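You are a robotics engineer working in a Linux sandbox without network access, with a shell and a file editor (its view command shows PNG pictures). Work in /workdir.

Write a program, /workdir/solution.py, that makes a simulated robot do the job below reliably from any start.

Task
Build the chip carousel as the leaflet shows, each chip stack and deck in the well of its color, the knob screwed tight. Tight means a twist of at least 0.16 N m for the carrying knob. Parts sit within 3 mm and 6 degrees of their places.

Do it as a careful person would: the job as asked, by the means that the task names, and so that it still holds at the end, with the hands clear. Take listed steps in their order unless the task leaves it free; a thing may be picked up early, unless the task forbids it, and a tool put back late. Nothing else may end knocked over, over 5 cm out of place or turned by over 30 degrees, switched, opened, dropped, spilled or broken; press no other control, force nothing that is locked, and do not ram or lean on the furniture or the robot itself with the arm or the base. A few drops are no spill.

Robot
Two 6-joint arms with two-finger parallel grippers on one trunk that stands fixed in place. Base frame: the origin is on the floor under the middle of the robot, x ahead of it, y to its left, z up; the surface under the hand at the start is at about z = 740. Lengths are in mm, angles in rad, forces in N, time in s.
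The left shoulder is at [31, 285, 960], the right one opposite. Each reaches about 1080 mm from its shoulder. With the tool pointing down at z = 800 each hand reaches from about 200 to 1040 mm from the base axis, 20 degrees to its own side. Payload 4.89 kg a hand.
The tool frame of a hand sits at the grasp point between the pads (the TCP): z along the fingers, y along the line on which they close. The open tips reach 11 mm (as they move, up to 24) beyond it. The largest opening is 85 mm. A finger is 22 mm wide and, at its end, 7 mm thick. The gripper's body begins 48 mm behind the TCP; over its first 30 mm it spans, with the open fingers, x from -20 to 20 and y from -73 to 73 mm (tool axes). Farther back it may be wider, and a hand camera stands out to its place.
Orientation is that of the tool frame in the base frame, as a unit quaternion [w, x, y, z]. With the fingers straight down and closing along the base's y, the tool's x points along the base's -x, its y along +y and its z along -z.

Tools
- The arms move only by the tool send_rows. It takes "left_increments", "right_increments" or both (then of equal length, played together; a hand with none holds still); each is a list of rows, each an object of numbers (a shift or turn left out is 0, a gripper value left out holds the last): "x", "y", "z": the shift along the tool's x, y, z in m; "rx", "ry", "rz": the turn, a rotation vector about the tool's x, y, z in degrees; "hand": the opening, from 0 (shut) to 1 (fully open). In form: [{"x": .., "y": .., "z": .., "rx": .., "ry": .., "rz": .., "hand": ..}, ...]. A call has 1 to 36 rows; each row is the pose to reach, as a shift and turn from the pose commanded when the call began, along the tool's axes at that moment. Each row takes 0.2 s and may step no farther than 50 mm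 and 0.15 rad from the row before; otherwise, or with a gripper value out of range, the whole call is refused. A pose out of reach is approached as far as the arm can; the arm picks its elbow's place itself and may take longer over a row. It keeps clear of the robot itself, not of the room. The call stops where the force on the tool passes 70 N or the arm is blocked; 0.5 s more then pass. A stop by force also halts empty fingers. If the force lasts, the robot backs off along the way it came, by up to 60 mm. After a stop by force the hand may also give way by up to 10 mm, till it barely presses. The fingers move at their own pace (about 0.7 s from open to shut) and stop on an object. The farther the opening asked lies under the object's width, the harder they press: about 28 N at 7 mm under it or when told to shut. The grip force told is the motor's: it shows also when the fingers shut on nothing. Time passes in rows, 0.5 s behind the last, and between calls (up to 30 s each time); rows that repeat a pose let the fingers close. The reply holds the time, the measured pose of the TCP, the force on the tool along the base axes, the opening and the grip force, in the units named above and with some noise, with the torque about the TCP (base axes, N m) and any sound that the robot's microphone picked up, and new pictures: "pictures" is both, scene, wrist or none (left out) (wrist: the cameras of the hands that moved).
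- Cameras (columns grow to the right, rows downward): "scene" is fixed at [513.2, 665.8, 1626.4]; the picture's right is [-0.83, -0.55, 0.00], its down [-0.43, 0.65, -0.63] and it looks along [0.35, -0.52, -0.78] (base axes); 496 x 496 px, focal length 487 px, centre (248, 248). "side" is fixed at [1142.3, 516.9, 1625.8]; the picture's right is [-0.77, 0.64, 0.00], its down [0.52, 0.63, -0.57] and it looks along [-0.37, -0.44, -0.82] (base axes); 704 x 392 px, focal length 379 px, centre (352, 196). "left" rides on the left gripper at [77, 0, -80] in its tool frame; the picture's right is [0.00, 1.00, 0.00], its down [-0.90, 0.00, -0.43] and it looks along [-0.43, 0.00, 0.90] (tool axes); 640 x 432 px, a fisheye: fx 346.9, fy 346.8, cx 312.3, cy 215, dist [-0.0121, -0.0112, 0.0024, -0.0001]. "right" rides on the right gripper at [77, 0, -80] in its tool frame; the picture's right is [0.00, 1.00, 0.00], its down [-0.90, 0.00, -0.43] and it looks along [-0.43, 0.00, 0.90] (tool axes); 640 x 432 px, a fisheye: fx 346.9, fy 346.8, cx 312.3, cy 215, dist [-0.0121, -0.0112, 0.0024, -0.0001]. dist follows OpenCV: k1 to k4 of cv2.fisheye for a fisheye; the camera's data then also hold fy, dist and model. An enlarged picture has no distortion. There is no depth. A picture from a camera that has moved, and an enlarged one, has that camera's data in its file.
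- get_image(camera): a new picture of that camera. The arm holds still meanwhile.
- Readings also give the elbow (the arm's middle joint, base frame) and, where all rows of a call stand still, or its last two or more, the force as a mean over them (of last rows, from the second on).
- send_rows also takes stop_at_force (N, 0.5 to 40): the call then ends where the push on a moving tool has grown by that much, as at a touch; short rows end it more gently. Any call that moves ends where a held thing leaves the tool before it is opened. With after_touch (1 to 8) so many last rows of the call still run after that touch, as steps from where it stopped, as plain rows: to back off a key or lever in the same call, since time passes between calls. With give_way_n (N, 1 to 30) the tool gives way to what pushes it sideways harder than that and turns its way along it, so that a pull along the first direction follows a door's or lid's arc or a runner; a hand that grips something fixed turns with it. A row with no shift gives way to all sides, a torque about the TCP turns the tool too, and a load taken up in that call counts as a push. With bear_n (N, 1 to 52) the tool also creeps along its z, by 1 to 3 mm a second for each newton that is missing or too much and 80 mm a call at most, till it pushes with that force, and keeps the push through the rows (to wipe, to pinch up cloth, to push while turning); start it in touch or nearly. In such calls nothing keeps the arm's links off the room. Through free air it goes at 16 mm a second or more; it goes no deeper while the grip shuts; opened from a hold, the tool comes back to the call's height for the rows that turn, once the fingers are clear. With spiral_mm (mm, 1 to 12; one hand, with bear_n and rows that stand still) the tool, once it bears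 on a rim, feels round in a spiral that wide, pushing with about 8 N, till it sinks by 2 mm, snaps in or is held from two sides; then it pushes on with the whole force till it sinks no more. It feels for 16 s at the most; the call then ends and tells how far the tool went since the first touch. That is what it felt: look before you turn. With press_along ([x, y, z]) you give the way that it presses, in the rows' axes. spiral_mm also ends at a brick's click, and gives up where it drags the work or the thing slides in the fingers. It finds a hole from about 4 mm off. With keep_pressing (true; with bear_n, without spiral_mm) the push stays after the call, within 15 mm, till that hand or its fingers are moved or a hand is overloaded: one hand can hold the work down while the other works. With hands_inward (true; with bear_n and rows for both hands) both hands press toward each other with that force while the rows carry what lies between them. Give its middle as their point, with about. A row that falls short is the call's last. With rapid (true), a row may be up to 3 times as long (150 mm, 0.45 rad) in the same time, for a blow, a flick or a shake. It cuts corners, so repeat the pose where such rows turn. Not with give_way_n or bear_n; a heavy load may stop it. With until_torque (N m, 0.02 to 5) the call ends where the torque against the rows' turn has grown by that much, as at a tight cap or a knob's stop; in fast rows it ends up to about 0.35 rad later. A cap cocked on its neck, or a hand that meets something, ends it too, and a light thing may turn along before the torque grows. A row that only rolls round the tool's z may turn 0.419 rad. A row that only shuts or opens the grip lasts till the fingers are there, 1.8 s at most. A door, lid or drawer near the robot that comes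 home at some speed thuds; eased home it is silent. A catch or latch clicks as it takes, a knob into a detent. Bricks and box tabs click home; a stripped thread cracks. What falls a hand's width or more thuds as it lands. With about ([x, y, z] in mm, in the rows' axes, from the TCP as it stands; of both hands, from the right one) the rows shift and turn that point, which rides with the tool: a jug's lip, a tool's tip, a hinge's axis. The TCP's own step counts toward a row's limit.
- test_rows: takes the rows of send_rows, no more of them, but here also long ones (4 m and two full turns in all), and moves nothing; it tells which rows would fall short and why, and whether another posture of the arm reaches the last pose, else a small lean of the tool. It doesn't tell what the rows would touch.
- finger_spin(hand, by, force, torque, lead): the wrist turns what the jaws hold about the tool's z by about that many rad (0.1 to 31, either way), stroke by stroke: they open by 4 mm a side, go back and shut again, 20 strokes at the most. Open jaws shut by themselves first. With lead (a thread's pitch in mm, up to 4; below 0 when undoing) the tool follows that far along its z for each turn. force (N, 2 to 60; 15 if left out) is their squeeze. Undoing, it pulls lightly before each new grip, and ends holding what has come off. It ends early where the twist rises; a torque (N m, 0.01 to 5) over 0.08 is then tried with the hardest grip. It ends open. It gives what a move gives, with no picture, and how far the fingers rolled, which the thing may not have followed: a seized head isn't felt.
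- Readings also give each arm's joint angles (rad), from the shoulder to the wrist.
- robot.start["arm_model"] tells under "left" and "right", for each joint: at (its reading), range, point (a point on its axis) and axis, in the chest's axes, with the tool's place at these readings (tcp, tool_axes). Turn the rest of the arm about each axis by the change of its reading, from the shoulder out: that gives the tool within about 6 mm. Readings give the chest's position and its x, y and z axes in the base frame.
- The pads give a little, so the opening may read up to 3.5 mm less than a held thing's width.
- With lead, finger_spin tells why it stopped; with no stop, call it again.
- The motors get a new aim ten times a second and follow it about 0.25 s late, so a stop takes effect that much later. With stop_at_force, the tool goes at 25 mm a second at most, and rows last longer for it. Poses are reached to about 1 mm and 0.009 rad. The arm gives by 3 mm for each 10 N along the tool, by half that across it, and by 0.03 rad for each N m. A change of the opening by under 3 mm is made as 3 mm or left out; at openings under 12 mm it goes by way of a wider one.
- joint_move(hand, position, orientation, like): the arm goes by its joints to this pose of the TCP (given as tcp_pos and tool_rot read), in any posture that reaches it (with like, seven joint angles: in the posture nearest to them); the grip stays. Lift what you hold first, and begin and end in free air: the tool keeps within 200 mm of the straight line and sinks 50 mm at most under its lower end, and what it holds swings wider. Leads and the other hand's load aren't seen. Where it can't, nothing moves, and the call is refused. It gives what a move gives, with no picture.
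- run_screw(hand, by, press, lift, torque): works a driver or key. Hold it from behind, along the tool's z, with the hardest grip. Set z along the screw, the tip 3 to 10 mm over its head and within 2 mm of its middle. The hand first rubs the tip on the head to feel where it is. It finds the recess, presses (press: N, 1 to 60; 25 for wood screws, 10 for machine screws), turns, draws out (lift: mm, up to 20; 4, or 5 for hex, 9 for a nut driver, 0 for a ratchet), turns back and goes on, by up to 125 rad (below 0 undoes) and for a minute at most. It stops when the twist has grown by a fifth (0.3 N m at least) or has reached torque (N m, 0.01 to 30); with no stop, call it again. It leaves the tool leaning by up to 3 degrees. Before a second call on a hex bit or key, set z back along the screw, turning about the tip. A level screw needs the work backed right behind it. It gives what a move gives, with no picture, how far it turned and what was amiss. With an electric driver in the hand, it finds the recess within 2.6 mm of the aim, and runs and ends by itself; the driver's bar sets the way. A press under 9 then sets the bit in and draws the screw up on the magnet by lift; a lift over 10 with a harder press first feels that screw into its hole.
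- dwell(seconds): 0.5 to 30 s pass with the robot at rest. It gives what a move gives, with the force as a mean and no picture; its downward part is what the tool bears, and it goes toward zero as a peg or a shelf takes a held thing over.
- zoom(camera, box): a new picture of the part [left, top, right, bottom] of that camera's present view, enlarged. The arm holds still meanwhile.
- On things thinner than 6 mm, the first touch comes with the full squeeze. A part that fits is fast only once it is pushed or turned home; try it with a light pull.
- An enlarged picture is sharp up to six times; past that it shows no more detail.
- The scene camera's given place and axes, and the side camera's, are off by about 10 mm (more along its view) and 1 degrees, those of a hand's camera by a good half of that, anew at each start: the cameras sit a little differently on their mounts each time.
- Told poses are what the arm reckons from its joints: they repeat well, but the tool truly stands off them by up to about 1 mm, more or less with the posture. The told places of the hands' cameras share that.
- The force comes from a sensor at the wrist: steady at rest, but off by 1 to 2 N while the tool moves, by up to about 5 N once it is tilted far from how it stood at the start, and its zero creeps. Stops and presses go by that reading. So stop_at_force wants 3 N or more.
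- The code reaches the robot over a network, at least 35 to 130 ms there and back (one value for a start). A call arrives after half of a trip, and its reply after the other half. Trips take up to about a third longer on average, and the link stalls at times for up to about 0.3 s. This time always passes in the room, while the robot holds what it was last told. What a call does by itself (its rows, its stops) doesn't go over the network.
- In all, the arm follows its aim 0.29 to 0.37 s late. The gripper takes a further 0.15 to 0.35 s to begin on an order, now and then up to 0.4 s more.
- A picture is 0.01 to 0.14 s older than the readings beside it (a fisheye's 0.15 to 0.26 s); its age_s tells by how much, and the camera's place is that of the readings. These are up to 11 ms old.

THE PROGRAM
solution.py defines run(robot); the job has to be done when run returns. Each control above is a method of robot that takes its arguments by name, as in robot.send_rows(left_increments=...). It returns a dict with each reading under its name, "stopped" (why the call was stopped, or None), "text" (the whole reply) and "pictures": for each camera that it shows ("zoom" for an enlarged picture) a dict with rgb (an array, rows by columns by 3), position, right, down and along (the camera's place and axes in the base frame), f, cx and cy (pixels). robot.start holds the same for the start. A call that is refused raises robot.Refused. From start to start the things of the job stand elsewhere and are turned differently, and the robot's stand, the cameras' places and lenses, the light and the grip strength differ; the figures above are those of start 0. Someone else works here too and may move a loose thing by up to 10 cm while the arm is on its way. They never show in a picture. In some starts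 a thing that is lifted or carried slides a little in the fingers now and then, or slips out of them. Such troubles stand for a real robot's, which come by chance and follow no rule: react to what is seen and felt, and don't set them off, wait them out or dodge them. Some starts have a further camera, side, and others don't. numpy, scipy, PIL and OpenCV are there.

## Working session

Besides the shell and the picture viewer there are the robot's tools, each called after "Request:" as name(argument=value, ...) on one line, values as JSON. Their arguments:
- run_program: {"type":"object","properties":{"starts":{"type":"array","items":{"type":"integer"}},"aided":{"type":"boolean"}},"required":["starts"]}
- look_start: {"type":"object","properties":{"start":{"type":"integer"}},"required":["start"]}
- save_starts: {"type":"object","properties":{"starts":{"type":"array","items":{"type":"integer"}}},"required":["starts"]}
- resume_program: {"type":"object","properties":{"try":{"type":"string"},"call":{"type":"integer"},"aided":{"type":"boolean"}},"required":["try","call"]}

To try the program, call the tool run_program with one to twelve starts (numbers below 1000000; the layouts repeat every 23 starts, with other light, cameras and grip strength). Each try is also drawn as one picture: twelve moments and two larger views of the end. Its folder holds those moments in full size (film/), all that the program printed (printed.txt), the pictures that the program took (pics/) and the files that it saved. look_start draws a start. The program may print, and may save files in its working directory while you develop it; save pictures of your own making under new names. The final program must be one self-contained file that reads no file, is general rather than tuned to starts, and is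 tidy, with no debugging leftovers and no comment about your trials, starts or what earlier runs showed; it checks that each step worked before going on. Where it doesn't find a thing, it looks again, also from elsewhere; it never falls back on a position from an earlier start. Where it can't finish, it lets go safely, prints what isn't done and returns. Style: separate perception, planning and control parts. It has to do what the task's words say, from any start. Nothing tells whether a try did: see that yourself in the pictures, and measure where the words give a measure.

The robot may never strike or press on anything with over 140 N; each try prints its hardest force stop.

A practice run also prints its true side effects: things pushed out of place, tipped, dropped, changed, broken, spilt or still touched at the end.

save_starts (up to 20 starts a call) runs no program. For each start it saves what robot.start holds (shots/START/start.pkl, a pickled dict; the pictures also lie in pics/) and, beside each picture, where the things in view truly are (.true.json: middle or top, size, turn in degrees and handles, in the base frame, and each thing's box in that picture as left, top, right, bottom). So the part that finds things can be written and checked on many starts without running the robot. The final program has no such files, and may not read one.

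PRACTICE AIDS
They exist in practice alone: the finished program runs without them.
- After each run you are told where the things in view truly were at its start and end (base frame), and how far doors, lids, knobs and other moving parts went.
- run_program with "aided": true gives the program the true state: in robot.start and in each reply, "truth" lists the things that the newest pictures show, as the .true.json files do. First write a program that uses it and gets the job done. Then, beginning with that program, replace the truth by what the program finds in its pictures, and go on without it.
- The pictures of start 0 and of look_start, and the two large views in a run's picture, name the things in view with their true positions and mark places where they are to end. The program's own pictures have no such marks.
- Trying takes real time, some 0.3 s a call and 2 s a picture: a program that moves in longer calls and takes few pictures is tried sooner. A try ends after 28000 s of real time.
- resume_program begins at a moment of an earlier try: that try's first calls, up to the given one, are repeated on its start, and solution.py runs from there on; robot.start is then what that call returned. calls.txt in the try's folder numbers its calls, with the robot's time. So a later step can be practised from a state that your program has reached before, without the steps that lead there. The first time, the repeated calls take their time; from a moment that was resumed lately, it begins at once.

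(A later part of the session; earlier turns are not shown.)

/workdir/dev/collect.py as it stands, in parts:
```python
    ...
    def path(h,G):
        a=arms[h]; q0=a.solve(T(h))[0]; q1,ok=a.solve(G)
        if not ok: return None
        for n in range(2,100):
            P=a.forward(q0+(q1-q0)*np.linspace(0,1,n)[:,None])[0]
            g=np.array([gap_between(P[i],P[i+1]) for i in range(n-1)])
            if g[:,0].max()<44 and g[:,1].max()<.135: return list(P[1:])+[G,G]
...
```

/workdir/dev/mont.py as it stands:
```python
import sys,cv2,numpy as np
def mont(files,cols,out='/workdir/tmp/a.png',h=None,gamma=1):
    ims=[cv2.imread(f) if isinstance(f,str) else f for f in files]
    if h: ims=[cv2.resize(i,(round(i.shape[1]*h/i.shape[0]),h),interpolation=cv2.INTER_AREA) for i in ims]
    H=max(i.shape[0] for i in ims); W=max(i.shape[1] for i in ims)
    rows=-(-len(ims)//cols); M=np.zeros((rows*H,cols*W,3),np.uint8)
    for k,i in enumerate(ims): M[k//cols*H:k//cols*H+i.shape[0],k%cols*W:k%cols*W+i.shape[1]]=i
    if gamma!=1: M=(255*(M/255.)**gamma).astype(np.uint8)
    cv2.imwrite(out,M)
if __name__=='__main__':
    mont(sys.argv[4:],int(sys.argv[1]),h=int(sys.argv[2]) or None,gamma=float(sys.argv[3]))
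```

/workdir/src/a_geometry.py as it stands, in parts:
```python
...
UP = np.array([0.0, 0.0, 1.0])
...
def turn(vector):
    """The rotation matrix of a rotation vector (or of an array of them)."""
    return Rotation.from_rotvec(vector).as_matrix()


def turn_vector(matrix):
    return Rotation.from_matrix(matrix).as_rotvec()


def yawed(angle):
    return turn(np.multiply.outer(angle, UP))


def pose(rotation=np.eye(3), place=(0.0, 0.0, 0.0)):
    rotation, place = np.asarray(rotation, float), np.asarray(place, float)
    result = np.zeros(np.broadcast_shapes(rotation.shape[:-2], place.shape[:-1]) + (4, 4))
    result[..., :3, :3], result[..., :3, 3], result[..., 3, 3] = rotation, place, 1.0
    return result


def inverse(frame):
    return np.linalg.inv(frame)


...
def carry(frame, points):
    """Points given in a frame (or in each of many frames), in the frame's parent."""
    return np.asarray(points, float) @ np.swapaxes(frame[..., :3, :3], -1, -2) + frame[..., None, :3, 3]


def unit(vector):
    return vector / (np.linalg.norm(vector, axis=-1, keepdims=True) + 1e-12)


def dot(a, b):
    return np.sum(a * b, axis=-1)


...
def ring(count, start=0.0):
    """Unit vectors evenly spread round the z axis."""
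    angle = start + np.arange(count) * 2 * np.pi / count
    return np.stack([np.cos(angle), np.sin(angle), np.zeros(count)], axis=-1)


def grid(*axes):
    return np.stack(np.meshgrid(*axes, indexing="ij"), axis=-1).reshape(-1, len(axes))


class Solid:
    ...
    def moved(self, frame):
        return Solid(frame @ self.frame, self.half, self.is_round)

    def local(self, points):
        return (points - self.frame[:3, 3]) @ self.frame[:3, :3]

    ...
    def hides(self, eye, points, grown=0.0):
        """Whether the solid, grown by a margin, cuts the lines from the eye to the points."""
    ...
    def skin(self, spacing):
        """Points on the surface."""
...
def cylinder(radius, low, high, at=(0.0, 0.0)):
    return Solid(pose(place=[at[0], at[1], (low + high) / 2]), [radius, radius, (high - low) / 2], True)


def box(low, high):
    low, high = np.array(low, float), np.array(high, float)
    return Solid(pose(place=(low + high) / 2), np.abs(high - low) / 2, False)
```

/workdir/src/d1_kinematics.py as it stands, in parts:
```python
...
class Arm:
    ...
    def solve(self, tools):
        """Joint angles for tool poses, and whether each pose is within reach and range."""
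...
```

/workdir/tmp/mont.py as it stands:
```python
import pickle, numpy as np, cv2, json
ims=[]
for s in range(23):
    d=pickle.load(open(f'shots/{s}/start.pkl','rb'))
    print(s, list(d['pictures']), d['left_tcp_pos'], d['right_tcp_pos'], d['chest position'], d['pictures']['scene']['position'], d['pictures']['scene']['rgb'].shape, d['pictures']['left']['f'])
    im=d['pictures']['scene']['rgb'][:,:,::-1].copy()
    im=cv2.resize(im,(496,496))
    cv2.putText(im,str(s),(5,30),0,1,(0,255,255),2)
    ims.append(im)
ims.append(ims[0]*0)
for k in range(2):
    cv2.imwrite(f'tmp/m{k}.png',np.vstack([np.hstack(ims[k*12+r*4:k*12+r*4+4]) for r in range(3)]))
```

View /workdir/tmp/a.png

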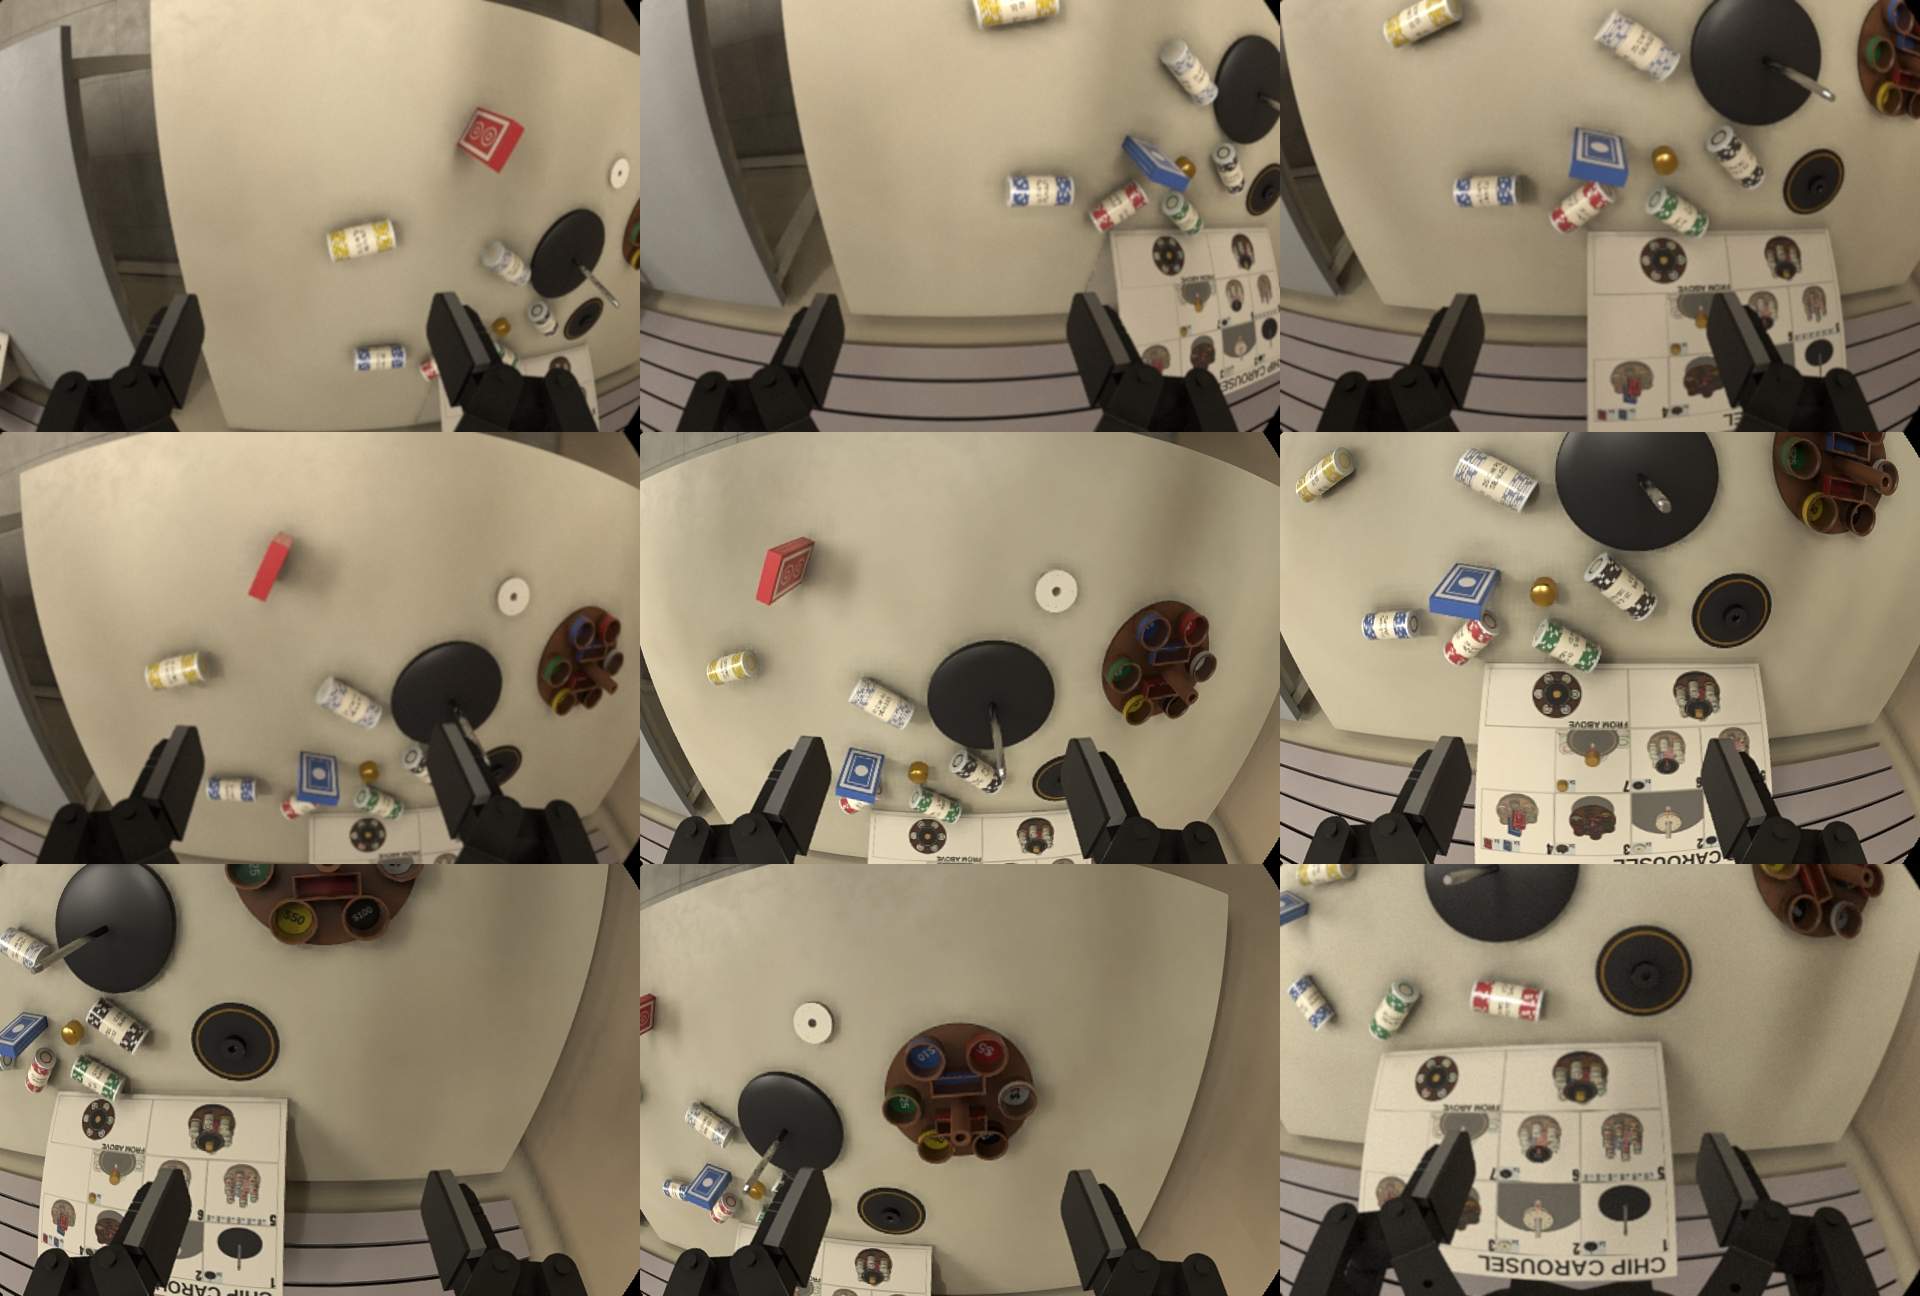

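```bash
cd /workdir; cat > src/b_shapes.py <<'E'


# ======================================================================================================
# Shapes of the parts and of the hand
# ======================================================================================================

LIGHTER, DARKER, ANY = np.full(3, 3 ** -0.5), np.full(3, -3 ** -0.5), np.zeros(3)
WARMER = np.array([0.8, 0.3, -0.52])


class Edges:
    """Points on a shape's edges: each with the edge's direction, the way across it, and how the colour
    before the edge differs from that behind it. With a wall normal, it counts only where that wall faces
    the camera."""

    def __init__(self, points, along, across, contrast=ANY, wall=ANY):
        self.table = np.stack(np.broadcast_arrays(points, along, across, contrast, wall), axis=1).astype(float)


def circle(radius, z, contrast=ANY, at=(0.0, 0.0), facing=0.0, across=None):
    out = ring(int(np.clip(radius * 2.5, 16, 90)), 0.1)
    return Edges(out * radius + [at[0], at[1], z], np.cross(UP, out), out if across is None else across, contrast,
                 out * facing)


def line(a, b, across, contrast=ANY, spacing=4.0):
    a, b = np.array(a, float), np.array(b, float)
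    count = max(3, int(np.linalg.norm(b - a) / spacing))
    return Edges(a + np.outer((np.arange(count) + 1) / (count + 1), b - a), unit(b - a), across, contrast)


def rectangle(half_x, half_y, z, contrast=ANY, at=(0.0, 0.0)):
    corners = [np.array([at[0] + sx * half_x, at[1] + sy * half_y, z]) for sx, sy in ((1, 1), (-1, 1), (-1, -1), (1, -1))]
    return [line(a, b, np.cross(unit(b - a), UP), contrast) for a, b in zip(corners, corners[1:] + corners[:1])]


class Shape:
    """A kind of part: solids for contact and hiding, edges and barrels (radius, low, high, contrast) to fit."""

    def __init__(self, solids, edges, barrels=(), is_round=True):
        self.solids, self.barrels, self.is_round = solids, barrels, is_round
        self.edges = np.vstack([e.table for e in edges])
        self.skin = np.vstack([s.skin(9.0) for s in solids])
        self.middle = (self.skin.min(axis=0) + self.skin.max(axis=0)) / 2
        self.radius = np.linalg.norm(self.skin - self.middle, axis=1).max()

    def edges_seen_from(self, eye):
        """The table of edge points that the shape itself doesn't hide from an eye given in its frame."""
        tables = [self.edges[dot(self.edges[:, 4], eye - self.edges[:, 0]) >= 0]]
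        for radius, low, high, contrast in self.barrels:
            away = math.hypot(eye[0], eye[1])
            for sign in (-1, 1) if away > 1.5 * radius else ():
                out = yawed(math.atan2(eye[1], eye[0]) + sign * math.acos(radius / away))[:, 0]
                tables.append(line(out * radius + low * UP, out * radius + high * UP, out, contrast, 2.5).table)
        table = np.vstack(tables)
        for solid in self.solids:
            table = table[~solid.hides(eye, table[:, 0] + 1.5 * unit(eye - table[:, 0]), -0.7)]
        return table


SPINDLE_TOP, FOOT_TOP, RACE_HEIGHT, TUBE_TOP, COVER_HEIGHT = 156.0, 18.0, 10.0, 100.0, 16.0
WELL_RIM, WELL_FLOOR = 34.0, 6.0
WELLS = dict(zip(("white", "red", "blue", "green", "yellow", "black"), ring(6)[:, :2] * 73.9))
SLOTS = {"blue": np.array([0.0, 29.0]), "red": np.array([0.0, -29.0])}
STACK_HALF = np.array([19.5, 19.5, 41.5])
DECK_HALF = np.array([29.5, 9.5, 45.5])

FOOT = Shape([cylinder(90, 0, 11), cylinder(55, 0, FOOT_TOP - 1), cylinder(5, 0, 144), cylinder(4, 0, SPINDLE_TOP)],
             [circle(89.4, 11, DARKER, facing=-1), circle(89.8, 0, DARKER, facing=1)],
             [(5, 45, 142, ANY), (4, 145, 155, ANY)])
RACE = Shape([cylinder(27, 0, RACE_HEIGHT)],
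             [circle(27, RACE_HEIGHT, LIGHTER), circle(6.5, RACE_HEIGHT, DARKER, facing=1),
              circle(6.5, RACE_HEIGHT, DARKER, facing=-1)])
DRUM = Shape([cylinder(97, 0, WELL_FLOOR), cylinder(11, 0, TUBE_TOP)]
             + [cylinder(24.5, 0, WELL_RIM, at) for at in WELLS.values()]
             + [box([-33.4, y - 13.5, 0], [33.4, y + 13.5, WELL_RIM]) for _, y in SLOTS.values()],
             [circle(97, WELL_FLOOR, DARKER, facing=-1), circle(11.1, TUBE_TOP), circle(6.2, TUBE_TOP, DARKER)]
             + [circle(24.45, WELL_RIM, ANY, at) for at in WELLS.values()]
             + [circle(22, WELL_RIM, DARKER, at) for at in WELLS.values()]
             + [edge for at in SLOTS.values() for edge in rectangle(33.4, 13.5, WELL_RIM, LIGHTER, at)],
             [(11, 45, 98, ANY)], is_round=False)
DECK = Shape([box(-DECK_HALF, DECK_HALF)],
             rectangle(29.4, 9.4, 45.4) + rectangle(29.4, 9.4, -45.4)
             + [line([x, y, -45.5], [x, y, 45.5], [x, y, 0]) for x, y in grid([-29.4, 29.4], [-9.4, 9.4])],
             is_round=False)
STACK = Shape([cylinder(19.5, -41.5, 41.5)],
              [circle(19.5, s * 41.5) for s in (-1, 1)]
              + [circle(19.4, s * 38.7, DARKER, facing=1, across=s * UP) for s in (-1, 1)]
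              + [circle(19.4, s * 15.8, LIGHTER, facing=1, across=s * UP) for s in (-1, 1)]
              + [circle(11.5, s * 41.6) for s in (-1, 1)],
              [(19.3, -41, 41, ANY)])
COVER = Shape([cylinder(58, 0, 4), cylinder(16, 0, COVER_HEIGHT)],
              [circle(58, 4, DARKER, facing=-1), circle(58, 0, DARKER, facing=1),
               circle(53.1, 4, WARMER), circle(49.6, 4, -WARMER)])
KNOB = Shape([cylinder(16, 0, 21), cylinder(12, 0, 26)],
             [circle(15, 22.5, facing=-1), circle(15.8, 0, facing=1)], [(15.9, 1, 20, ANY)])

CAMERA_MOUNT = pose(turn([0, -math.radians(25.5), 0]) @ yawed(np.pi / 2), [77.0, 0.0, -80.0])
FULL_OPENING = 85.0


def tip_reach(opening):
    """How far the finger tips reach beyond the TCP; they swing forward as they shut."""
    return math.sqrt(57.15 ** 2 - (opening / 2 - 5.2) ** 2) - 32.5


def finger_solids(opening):
    """The fingers with their links and the palm, in the tool frame."""
    tip, face = tip_reach(opening), opening / 2
    solids = [box([-20, -45, -100], [20, 45, -47])]
    for s in (-1, 1):
        solids += [box([-11, s * face, tip - 38], [11, s * (face + 7), tip]),
                   box([-9, s * face, tip - 38], [9, s * (face + 13), tip - 6]),
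                   box([-15, s * face, tip - 58], [15, s * (face + 32), tip - 37]),
                   box([-18, s * 5, -95], [18, s * (62 + 0.13 * opening), tip - 56])]
    return solids
E
cat > src/c1_fit.py <<'E'


# ======================================================================================================
# Perception
# ======================================================================================================

class Mount:
    """Where a hand's camera truly sits in the tool frame."""

    def __init__(self):
        self.frame = CAMERA_MOUNT


class View:
    """A hand camera's picture together with the tool's pose and the fingers' opening at that time."""

    def __init__(self, picture, tcp, opening, mount):
        axes = np.array([picture["right"], picture["down"], picture["along"]]).T
        self.tool = pose(Rotation.from_matrix(axes @ CAMERA_MOUNT[:3, :3].T).as_matrix(), tcp)
        self.mount, self.opening, self.rgb = mount, opening, picture["rgb"]
        self.focus = np.array([picture["f"], picture.get("fy", picture["f"])])
        self.centre = np.array([picture["cx"], picture["cy"]]) - 0.5
        self.bend = picture["dist"] if picture.get("model") == "fisheye" else None
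        self.size = np.array(self.rgb.shape[1::-1])
        self.tone = cv2.GaussianBlur(np.sqrt(self.rgb.astype(np.float32)), (0, 0), 0.9)
        self.fingers = [solid.moved(self.tool) for solid in finger_solids(opening)]

    @property
    def camera(self):
        return self.tool @ self.mount.frame

    @property
    def eye(self):
        return self.camera[:3, 3]

    def pixels_of(self, local):
        """Pixels of points given in the camera's frame."""
        if self.bend is None:
            scale = 1 / np.maximum(local[..., 2], 1e-3)
        else:
            off = np.hypot(local[..., 0], local[..., 1]) + 1e-9
            angle = np.arctan2(off, local[..., 2])
            scale = angle * np.polyval([*self.bend[::-1], 1.0], angle ** 2) / off
        return self.centre + self.focus * local[..., :2] * scale[..., None]

    def project(self, points):
        camera = self.camera
        return self.pixels_of((points - camera[:3, 3]) @ camera[:3, :3])

    def shows(self, points, blockers=(), border=3.0):
        """Whether the points lie in the picture with neither the fingers nor the blockers in the way."""
        pixels, eye = self.project(points), self.eye
        seen = ((pixels > border) & (pixels < self.size - 1 - border)).all(axis=-1)
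        near = points + 2.0 * unit(eye - points)
        for solid in [*self.fingers, *blockers]:
            seen &= ~solid.hides(eye, near, 0.7)
        return seen


def sample(image, pixels):
    """The image's values at the pixels, interpolated."""
    flat = pixels.reshape(-1, 2).astype(np.float32)
    padded = np.resize(flat, (len(flat) // 512 + 1, 512, 2))
    values = cv2.remap(image, padded, None, cv2.INTER_LINEAR, borderMode=cv2.BORDER_REPLICATE)
    return values.reshape(-1, *image.shape[2:])[:len(flat)].reshape(pixels.shape[:-1] + image.shape[2:])


def nudge(change):
    """The pose change of a shift and a rotation vector (or of many)."""
    return pose(turn(change[..., 3:]), change[..., :3])


class EdgeScan:
    """Brightness and colour steps in one view, along short lines across the edges of a posed shape."""

    STEP = 0.5

    def __init__(self, view, shape, frame, reach, blockers=(), past_fingers=False):
        table = shape.edges_seen_from(carry(inverse(frame), [view.eye])[0])
        if not past_fingers:
            table = table[view.shows(carry(frame, table[:, 0]), blockers)]
        self.view, self.points = view, table[:, 0]
        world = carry(frame, self.points)
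        self.pixels = view.project(world)
        along, across = (view.project(world + 0.3 * unit(table[:, i]) @ frame[:3, :3].T) - self.pixels for i in (1, 2))
        along = unit(along)
        self.normal = along[:, ::-1] * [-1, 1]
        self.normal *= np.where(dot(self.normal, across) < 0, -1, 1)[:, None]
        self.mm = np.linalg.norm(world - view.eye, axis=1) / view.focus[0]
        if not len(table):
            self.offsets, self.strength, self.peaks = np.zeros(3), np.zeros((0, 3)), np.zeros((0, 3))
            return
        count = int((reach / np.median(self.mm) + 2) / self.STEP)
        offsets = np.arange(-count - 1, count + 2) * self.STEP
        lines = self.pixels[:, None] + offsets[:, None] * self.normal[:, None]
        tone = sum(sample(view.tone, lines + k * along[:, None]) for k in (-2.4, -0.8, 0.8, 2.4)) / 4
        steps, contrast = tone[:, :-2] - tone[:, 2:], table[:, 3]
        self.strength = np.where(contrast.any(axis=1)[:, None], np.maximum(dot(steps, contrast[:, None]), 0),
                                 np.linalg.norm(steps, axis=-1)).astype(np.float32)
        self.offsets = offsets[1:-1]
        is_peak = self.strength >= cv2.dilate(self.strength, np.ones((1, 5), np.uint8))
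        is_peak[:, [0, -1]] = False
        self.peaks = is_peak * self.strength ** 2 / (self.strength ** 2 + 0.25 ** 2)

    def motion(self, frames, mount=None):
        """How far the edges move across themselves, in pixels, if the shape has other poses."""
        camera = self.view.camera if mount is None else self.view.tool @ mount
        return dot(self.view.pixels_of(carry(inverse(camera) @ frames, self.points)) - self.pixels, self.normal)

    def votes(self, motions, blur):
        """For each row of motions, the sum of edge evidence within about blur (mm) of the moved edges."""
        if not len(self.points):
            return np.zeros(len(motions))
        width = blur / np.median(self.mm) / self.STEP + 1
        near = np.zeros_like(self.peaks)
        for k in range(-int(2 * width), int(2 * width) + 1):
            near = np.maximum(near, np.roll(self.peaks, k, axis=1) * math.exp(-0.5 * (k / width) ** 2))
        near -= near.mean(axis=1, keepdims=True)
        index = np.clip(np.rint((motions - self.offsets[0]) / self.STEP), 0, len(self.offsets) - 1).astype(int)
        return near[np.arange(len(near)), index].sum(axis=-1)

    def match(self, window):
        """Take for each line the clearest step near the expected place: its offset (pixels) and its weight."""
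        rows = np.arange(len(self.points))
        nearness = np.exp(-0.5 * (self.offsets * self.mm[:, None] / (window + 0.7 * self.mm[:, None])) ** 2)
        best = np.clip((self.peaks * self.strength ** 0.25 * nearness).argmax(axis=1), 1, len(self.offsets) - 2)
        before, at, after = (self.strength[rows, best + k] for k in (-1, 0, 1))
        self.found = self.offsets[best] + self.STEP * np.clip(0.5 * (before - after) / (before - 2 * at + after - 1e-9), -1, 1)
        self.weight = self.peaks[rows, best]
        return self


class Freedom:
    """How a pose is expected to differ from a guess: spreads of the shift and the turn about given axes."""

    def __init__(self, guess, axes, spread):
        self.guess, self.axes, self.spread = guess, axes, np.asarray(spread, float)

    def frames(self, amounts):
        """The poses that lie so many spreads from the guess."""
        return self.axes @ nudge(amounts * self.spread) @ inverse(self.axes) @ self.guess


def on_table(shape, guess, shift, twist=0.08, height=0.4):
    """The freedom of a part that rests on a level surface."""
    upright = shape.is_round and abs(guess[2, 2]) > 0.9
    return Freedom(guess, pose(place=carry(guess, [shape.middle])[0]), [shift, shift, height, 0, 0, 0 if upright else twist])


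def adjust(scans, freedom, amounts, tolerance, mount=None):
    """Robust least squares of matched edges over a part's pose and, if a freedom is given, a camera's mount."""
    def errors(x):
        mounts = None if mount is None else mount.frames(x[..., 6:])
        return np.concatenate([(s.motion(freedom.frames(x[..., :6]), mounts) - s.found) * s.mm for s in scans], axis=-1)

    trust = np.concatenate([s.weight / (0.1 + 0.3 * s.mm) ** 2 * min(1.0, 40 / max(len(s.mm), 1)) for s in scans])
    probes = np.vstack([np.zeros(len(amounts)), 0.01 * np.eye(len(amounts))])
    for _ in range(4):
        values = errors(amounts + probes)
        slopes = (values[1:] - values[0]) / 0.01
        weighted = slopes * trust / (1 + (values[0] / tolerance) ** 2) ** 2
        amounts = amounts - np.linalg.solve(weighted @ slopes.T + np.eye(len(amounts)), weighted @ values[0] + amounts)
    return amounts


def fit_pose(views, shape, freedom, blockers=(), past_fingers=False):
    """The pose that lays the shape's edges on those in the views, the share of its edges that is borne out,
    and the number of edge points in sight."""
    amounts, draws = np.zeros(6), np.random.default_rng(0).normal(size=(2500, 6))
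    draws[0] = 0
    extent = np.linalg.norm(freedom.spread * [1, 1, 1, shape.radius, shape.radius, shape.radius]) / 1.5

    def scan(reach):
        return [EdgeScan(v, shape, freedom.frames(amounts), reach, blockers, past_fingers) for v in views]

    for scale in [s for s in (1.0, 0.3, 0.1) if s * extent > 0.6]:
        scans, votes = scan(2.5 * scale * extent + 1), 0
        for s in scans:
            slopes = s.motion(freedom.frames(amounts + 0.01 * np.eye(6))) / 0.01
            votes = votes + s.votes(scale * draws @ slopes, 0.15 * scale * extent + 0.1)
        amounts = amounts + scale * draws[np.argmax(votes)]
    for window in (1.2, 0.7, 0.4):
        scans = [s.match(window) for s in scan(2.5 * window)]
        amounts = adjust(scans, freedom, amounts, window)
    frame = freedom.frames(amounts)
    close = np.concatenate([s.weight * (np.abs(s.motion(frame) - s.found) < 0.7 + 0.35 / s.mm) for s in scans])
    return frame, close.sum() / max(len(close), 1), len(close)


def fit_mount(views, shape, guess, blockers=()):
    """Set the mount of the views' camera from pictures of one part taken from all round; returns the part's pose."""
    mount = views[0].mount
    scans = [EdgeScan(v, shape, fit_pose([v], shape, on_table(shape, guess, 6, height=4), blockers)[0], 2, blockers)
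             .match(0.6) for v in views]
    seat = Freedom(CAMERA_MOUNT, CAMERA_MOUNT, [6, 6, 6, 0.012, 0.012, 0.012])
    freedom, amounts = on_table(shape, guess, 10, height=1.0), np.zeros(12)
    for window in (30, 3, 1.0, 0.6, 0.4):
        amounts = adjust(scans, freedom, amounts, window, seat)
        mount.frame = seat.frames(amounts[6:])
        if window < 3:
            scans = [EdgeScan(v, shape, freedom.frames(amounts[:6]), 2, blockers).match(window) for v in views]
    return freedom.frames(amounts[:6])
E
cat > dev/data.py <<'E'
import pickle,glob,sys,os,time
sys.path.insert(0,'/workdir/dev')
from mont import mont
for f in sorted(glob.glob('/workdir/src/[a-d]*.py')): exec(compile(open(f).read(),f,'exec'))
np.set_printoptions(precision=2,suppress=True,linewidth=200)
SH={'carousel foot':FOOT,'ball race':RACE,'chip drum':DRUM,'card deck':DECK,'chip stack':STACK,'deck cover':COVER,'carrying knob':KNOB}
def tframe(t):
    c=np.array(t['centre']); a=math.radians(t['yaw'])
    if t['name']=='chip stack':
        if t['tilt']<45: return pose(yawed(a),c)
        return pose(yawed(a)@turn([np.pi/2,0,0]),[*c[:2],759.4]) if 0 else pose(yawed(a+STACKYAW)@turn([0,np.pi/2,0]),[*c[:2],759.4])
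    if t['name']=='card deck': return pose(yawed(a),[*c[:2],785.5])
    return pose(yawed(a),[*c[:2],740])
STACKYAW=0
def load(run):
    d=pickle.load(open(run+'/log.pkl','rb')); M={'left':Mount(),'right':Mount()}; V={}
    for l in d['log']:
        if l[1]=='scene': continue
        v=View(l[2],l[3][:3,3],l[4] if l[0].startswith('fing') else 85,M[l[1]]); v.hand=l[1]; v.t=l[4] if len(l)>4 else None; V[l[0]]=v
    return V,M,d['truth']
def blockers(truth,t): return [s.moved(tframe(o)) for o in truth if o['name'] in SH and o['centre']!=t['centre'] for s in SH[o['name']].solids]
def draw(v,items,scale=1,gamma=.7,bl=(),past=False):
    im=cv2.resize((255*(v.rgb[:,:,::-1]/255.)**gamma).astype(np.uint8),None,fx=scale,fy=scale,interpolation=cv2.INTER_CUBIC)
    for sh,fr in items:
        s=EdgeScan(v,sh,fr,1.5,bl,past).match(.4)
        ok=(np.abs(s.found)<.7+.35/s.mm)&(s.weight>.3)
        for u,o in zip((s.pixels+.5)*scale-.5,ok):
            cv2.circle(im,(int(round(u[0]*16)),int(round(u[1]*16))),14,(0,255,0) if o else (0,0,255),-1,cv2.LINE_AA,4)
    return im
def mdelta(m):
    D=inverse(CAMERA_MOUNT)@m.frame; return np.r_[D[:3,3],turn_vector(D[:3,:3])*1000]
RUNS=sorted(glob.glob('/workdir/runs/007_*'))
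E
cat > tmp/t1.py <<'E'
exec(open('/workdir/dev/data.py').read())
print(CAMERA_MOUNT)
V,M,truth=load(RUNS[0])
ims=[]
for n,v in V.items():
    if n.startswith('near') or n in('calleft1','fingleft85'):
        ims.append(draw(v,[(SH[v.t['name']],tframe(v.t))] if n[0]!='f' else []))
mont(ims,5,h=380)
E
python3 tmp/t1.py
```

```text
[[  0.    -0.9   -0.43  77.  ]
 [  1.     0.     0.     0.  ]
 [  0.    -0.43   0.9  -80.  ]
 [  0.     0.     0.     1.  ]]
```

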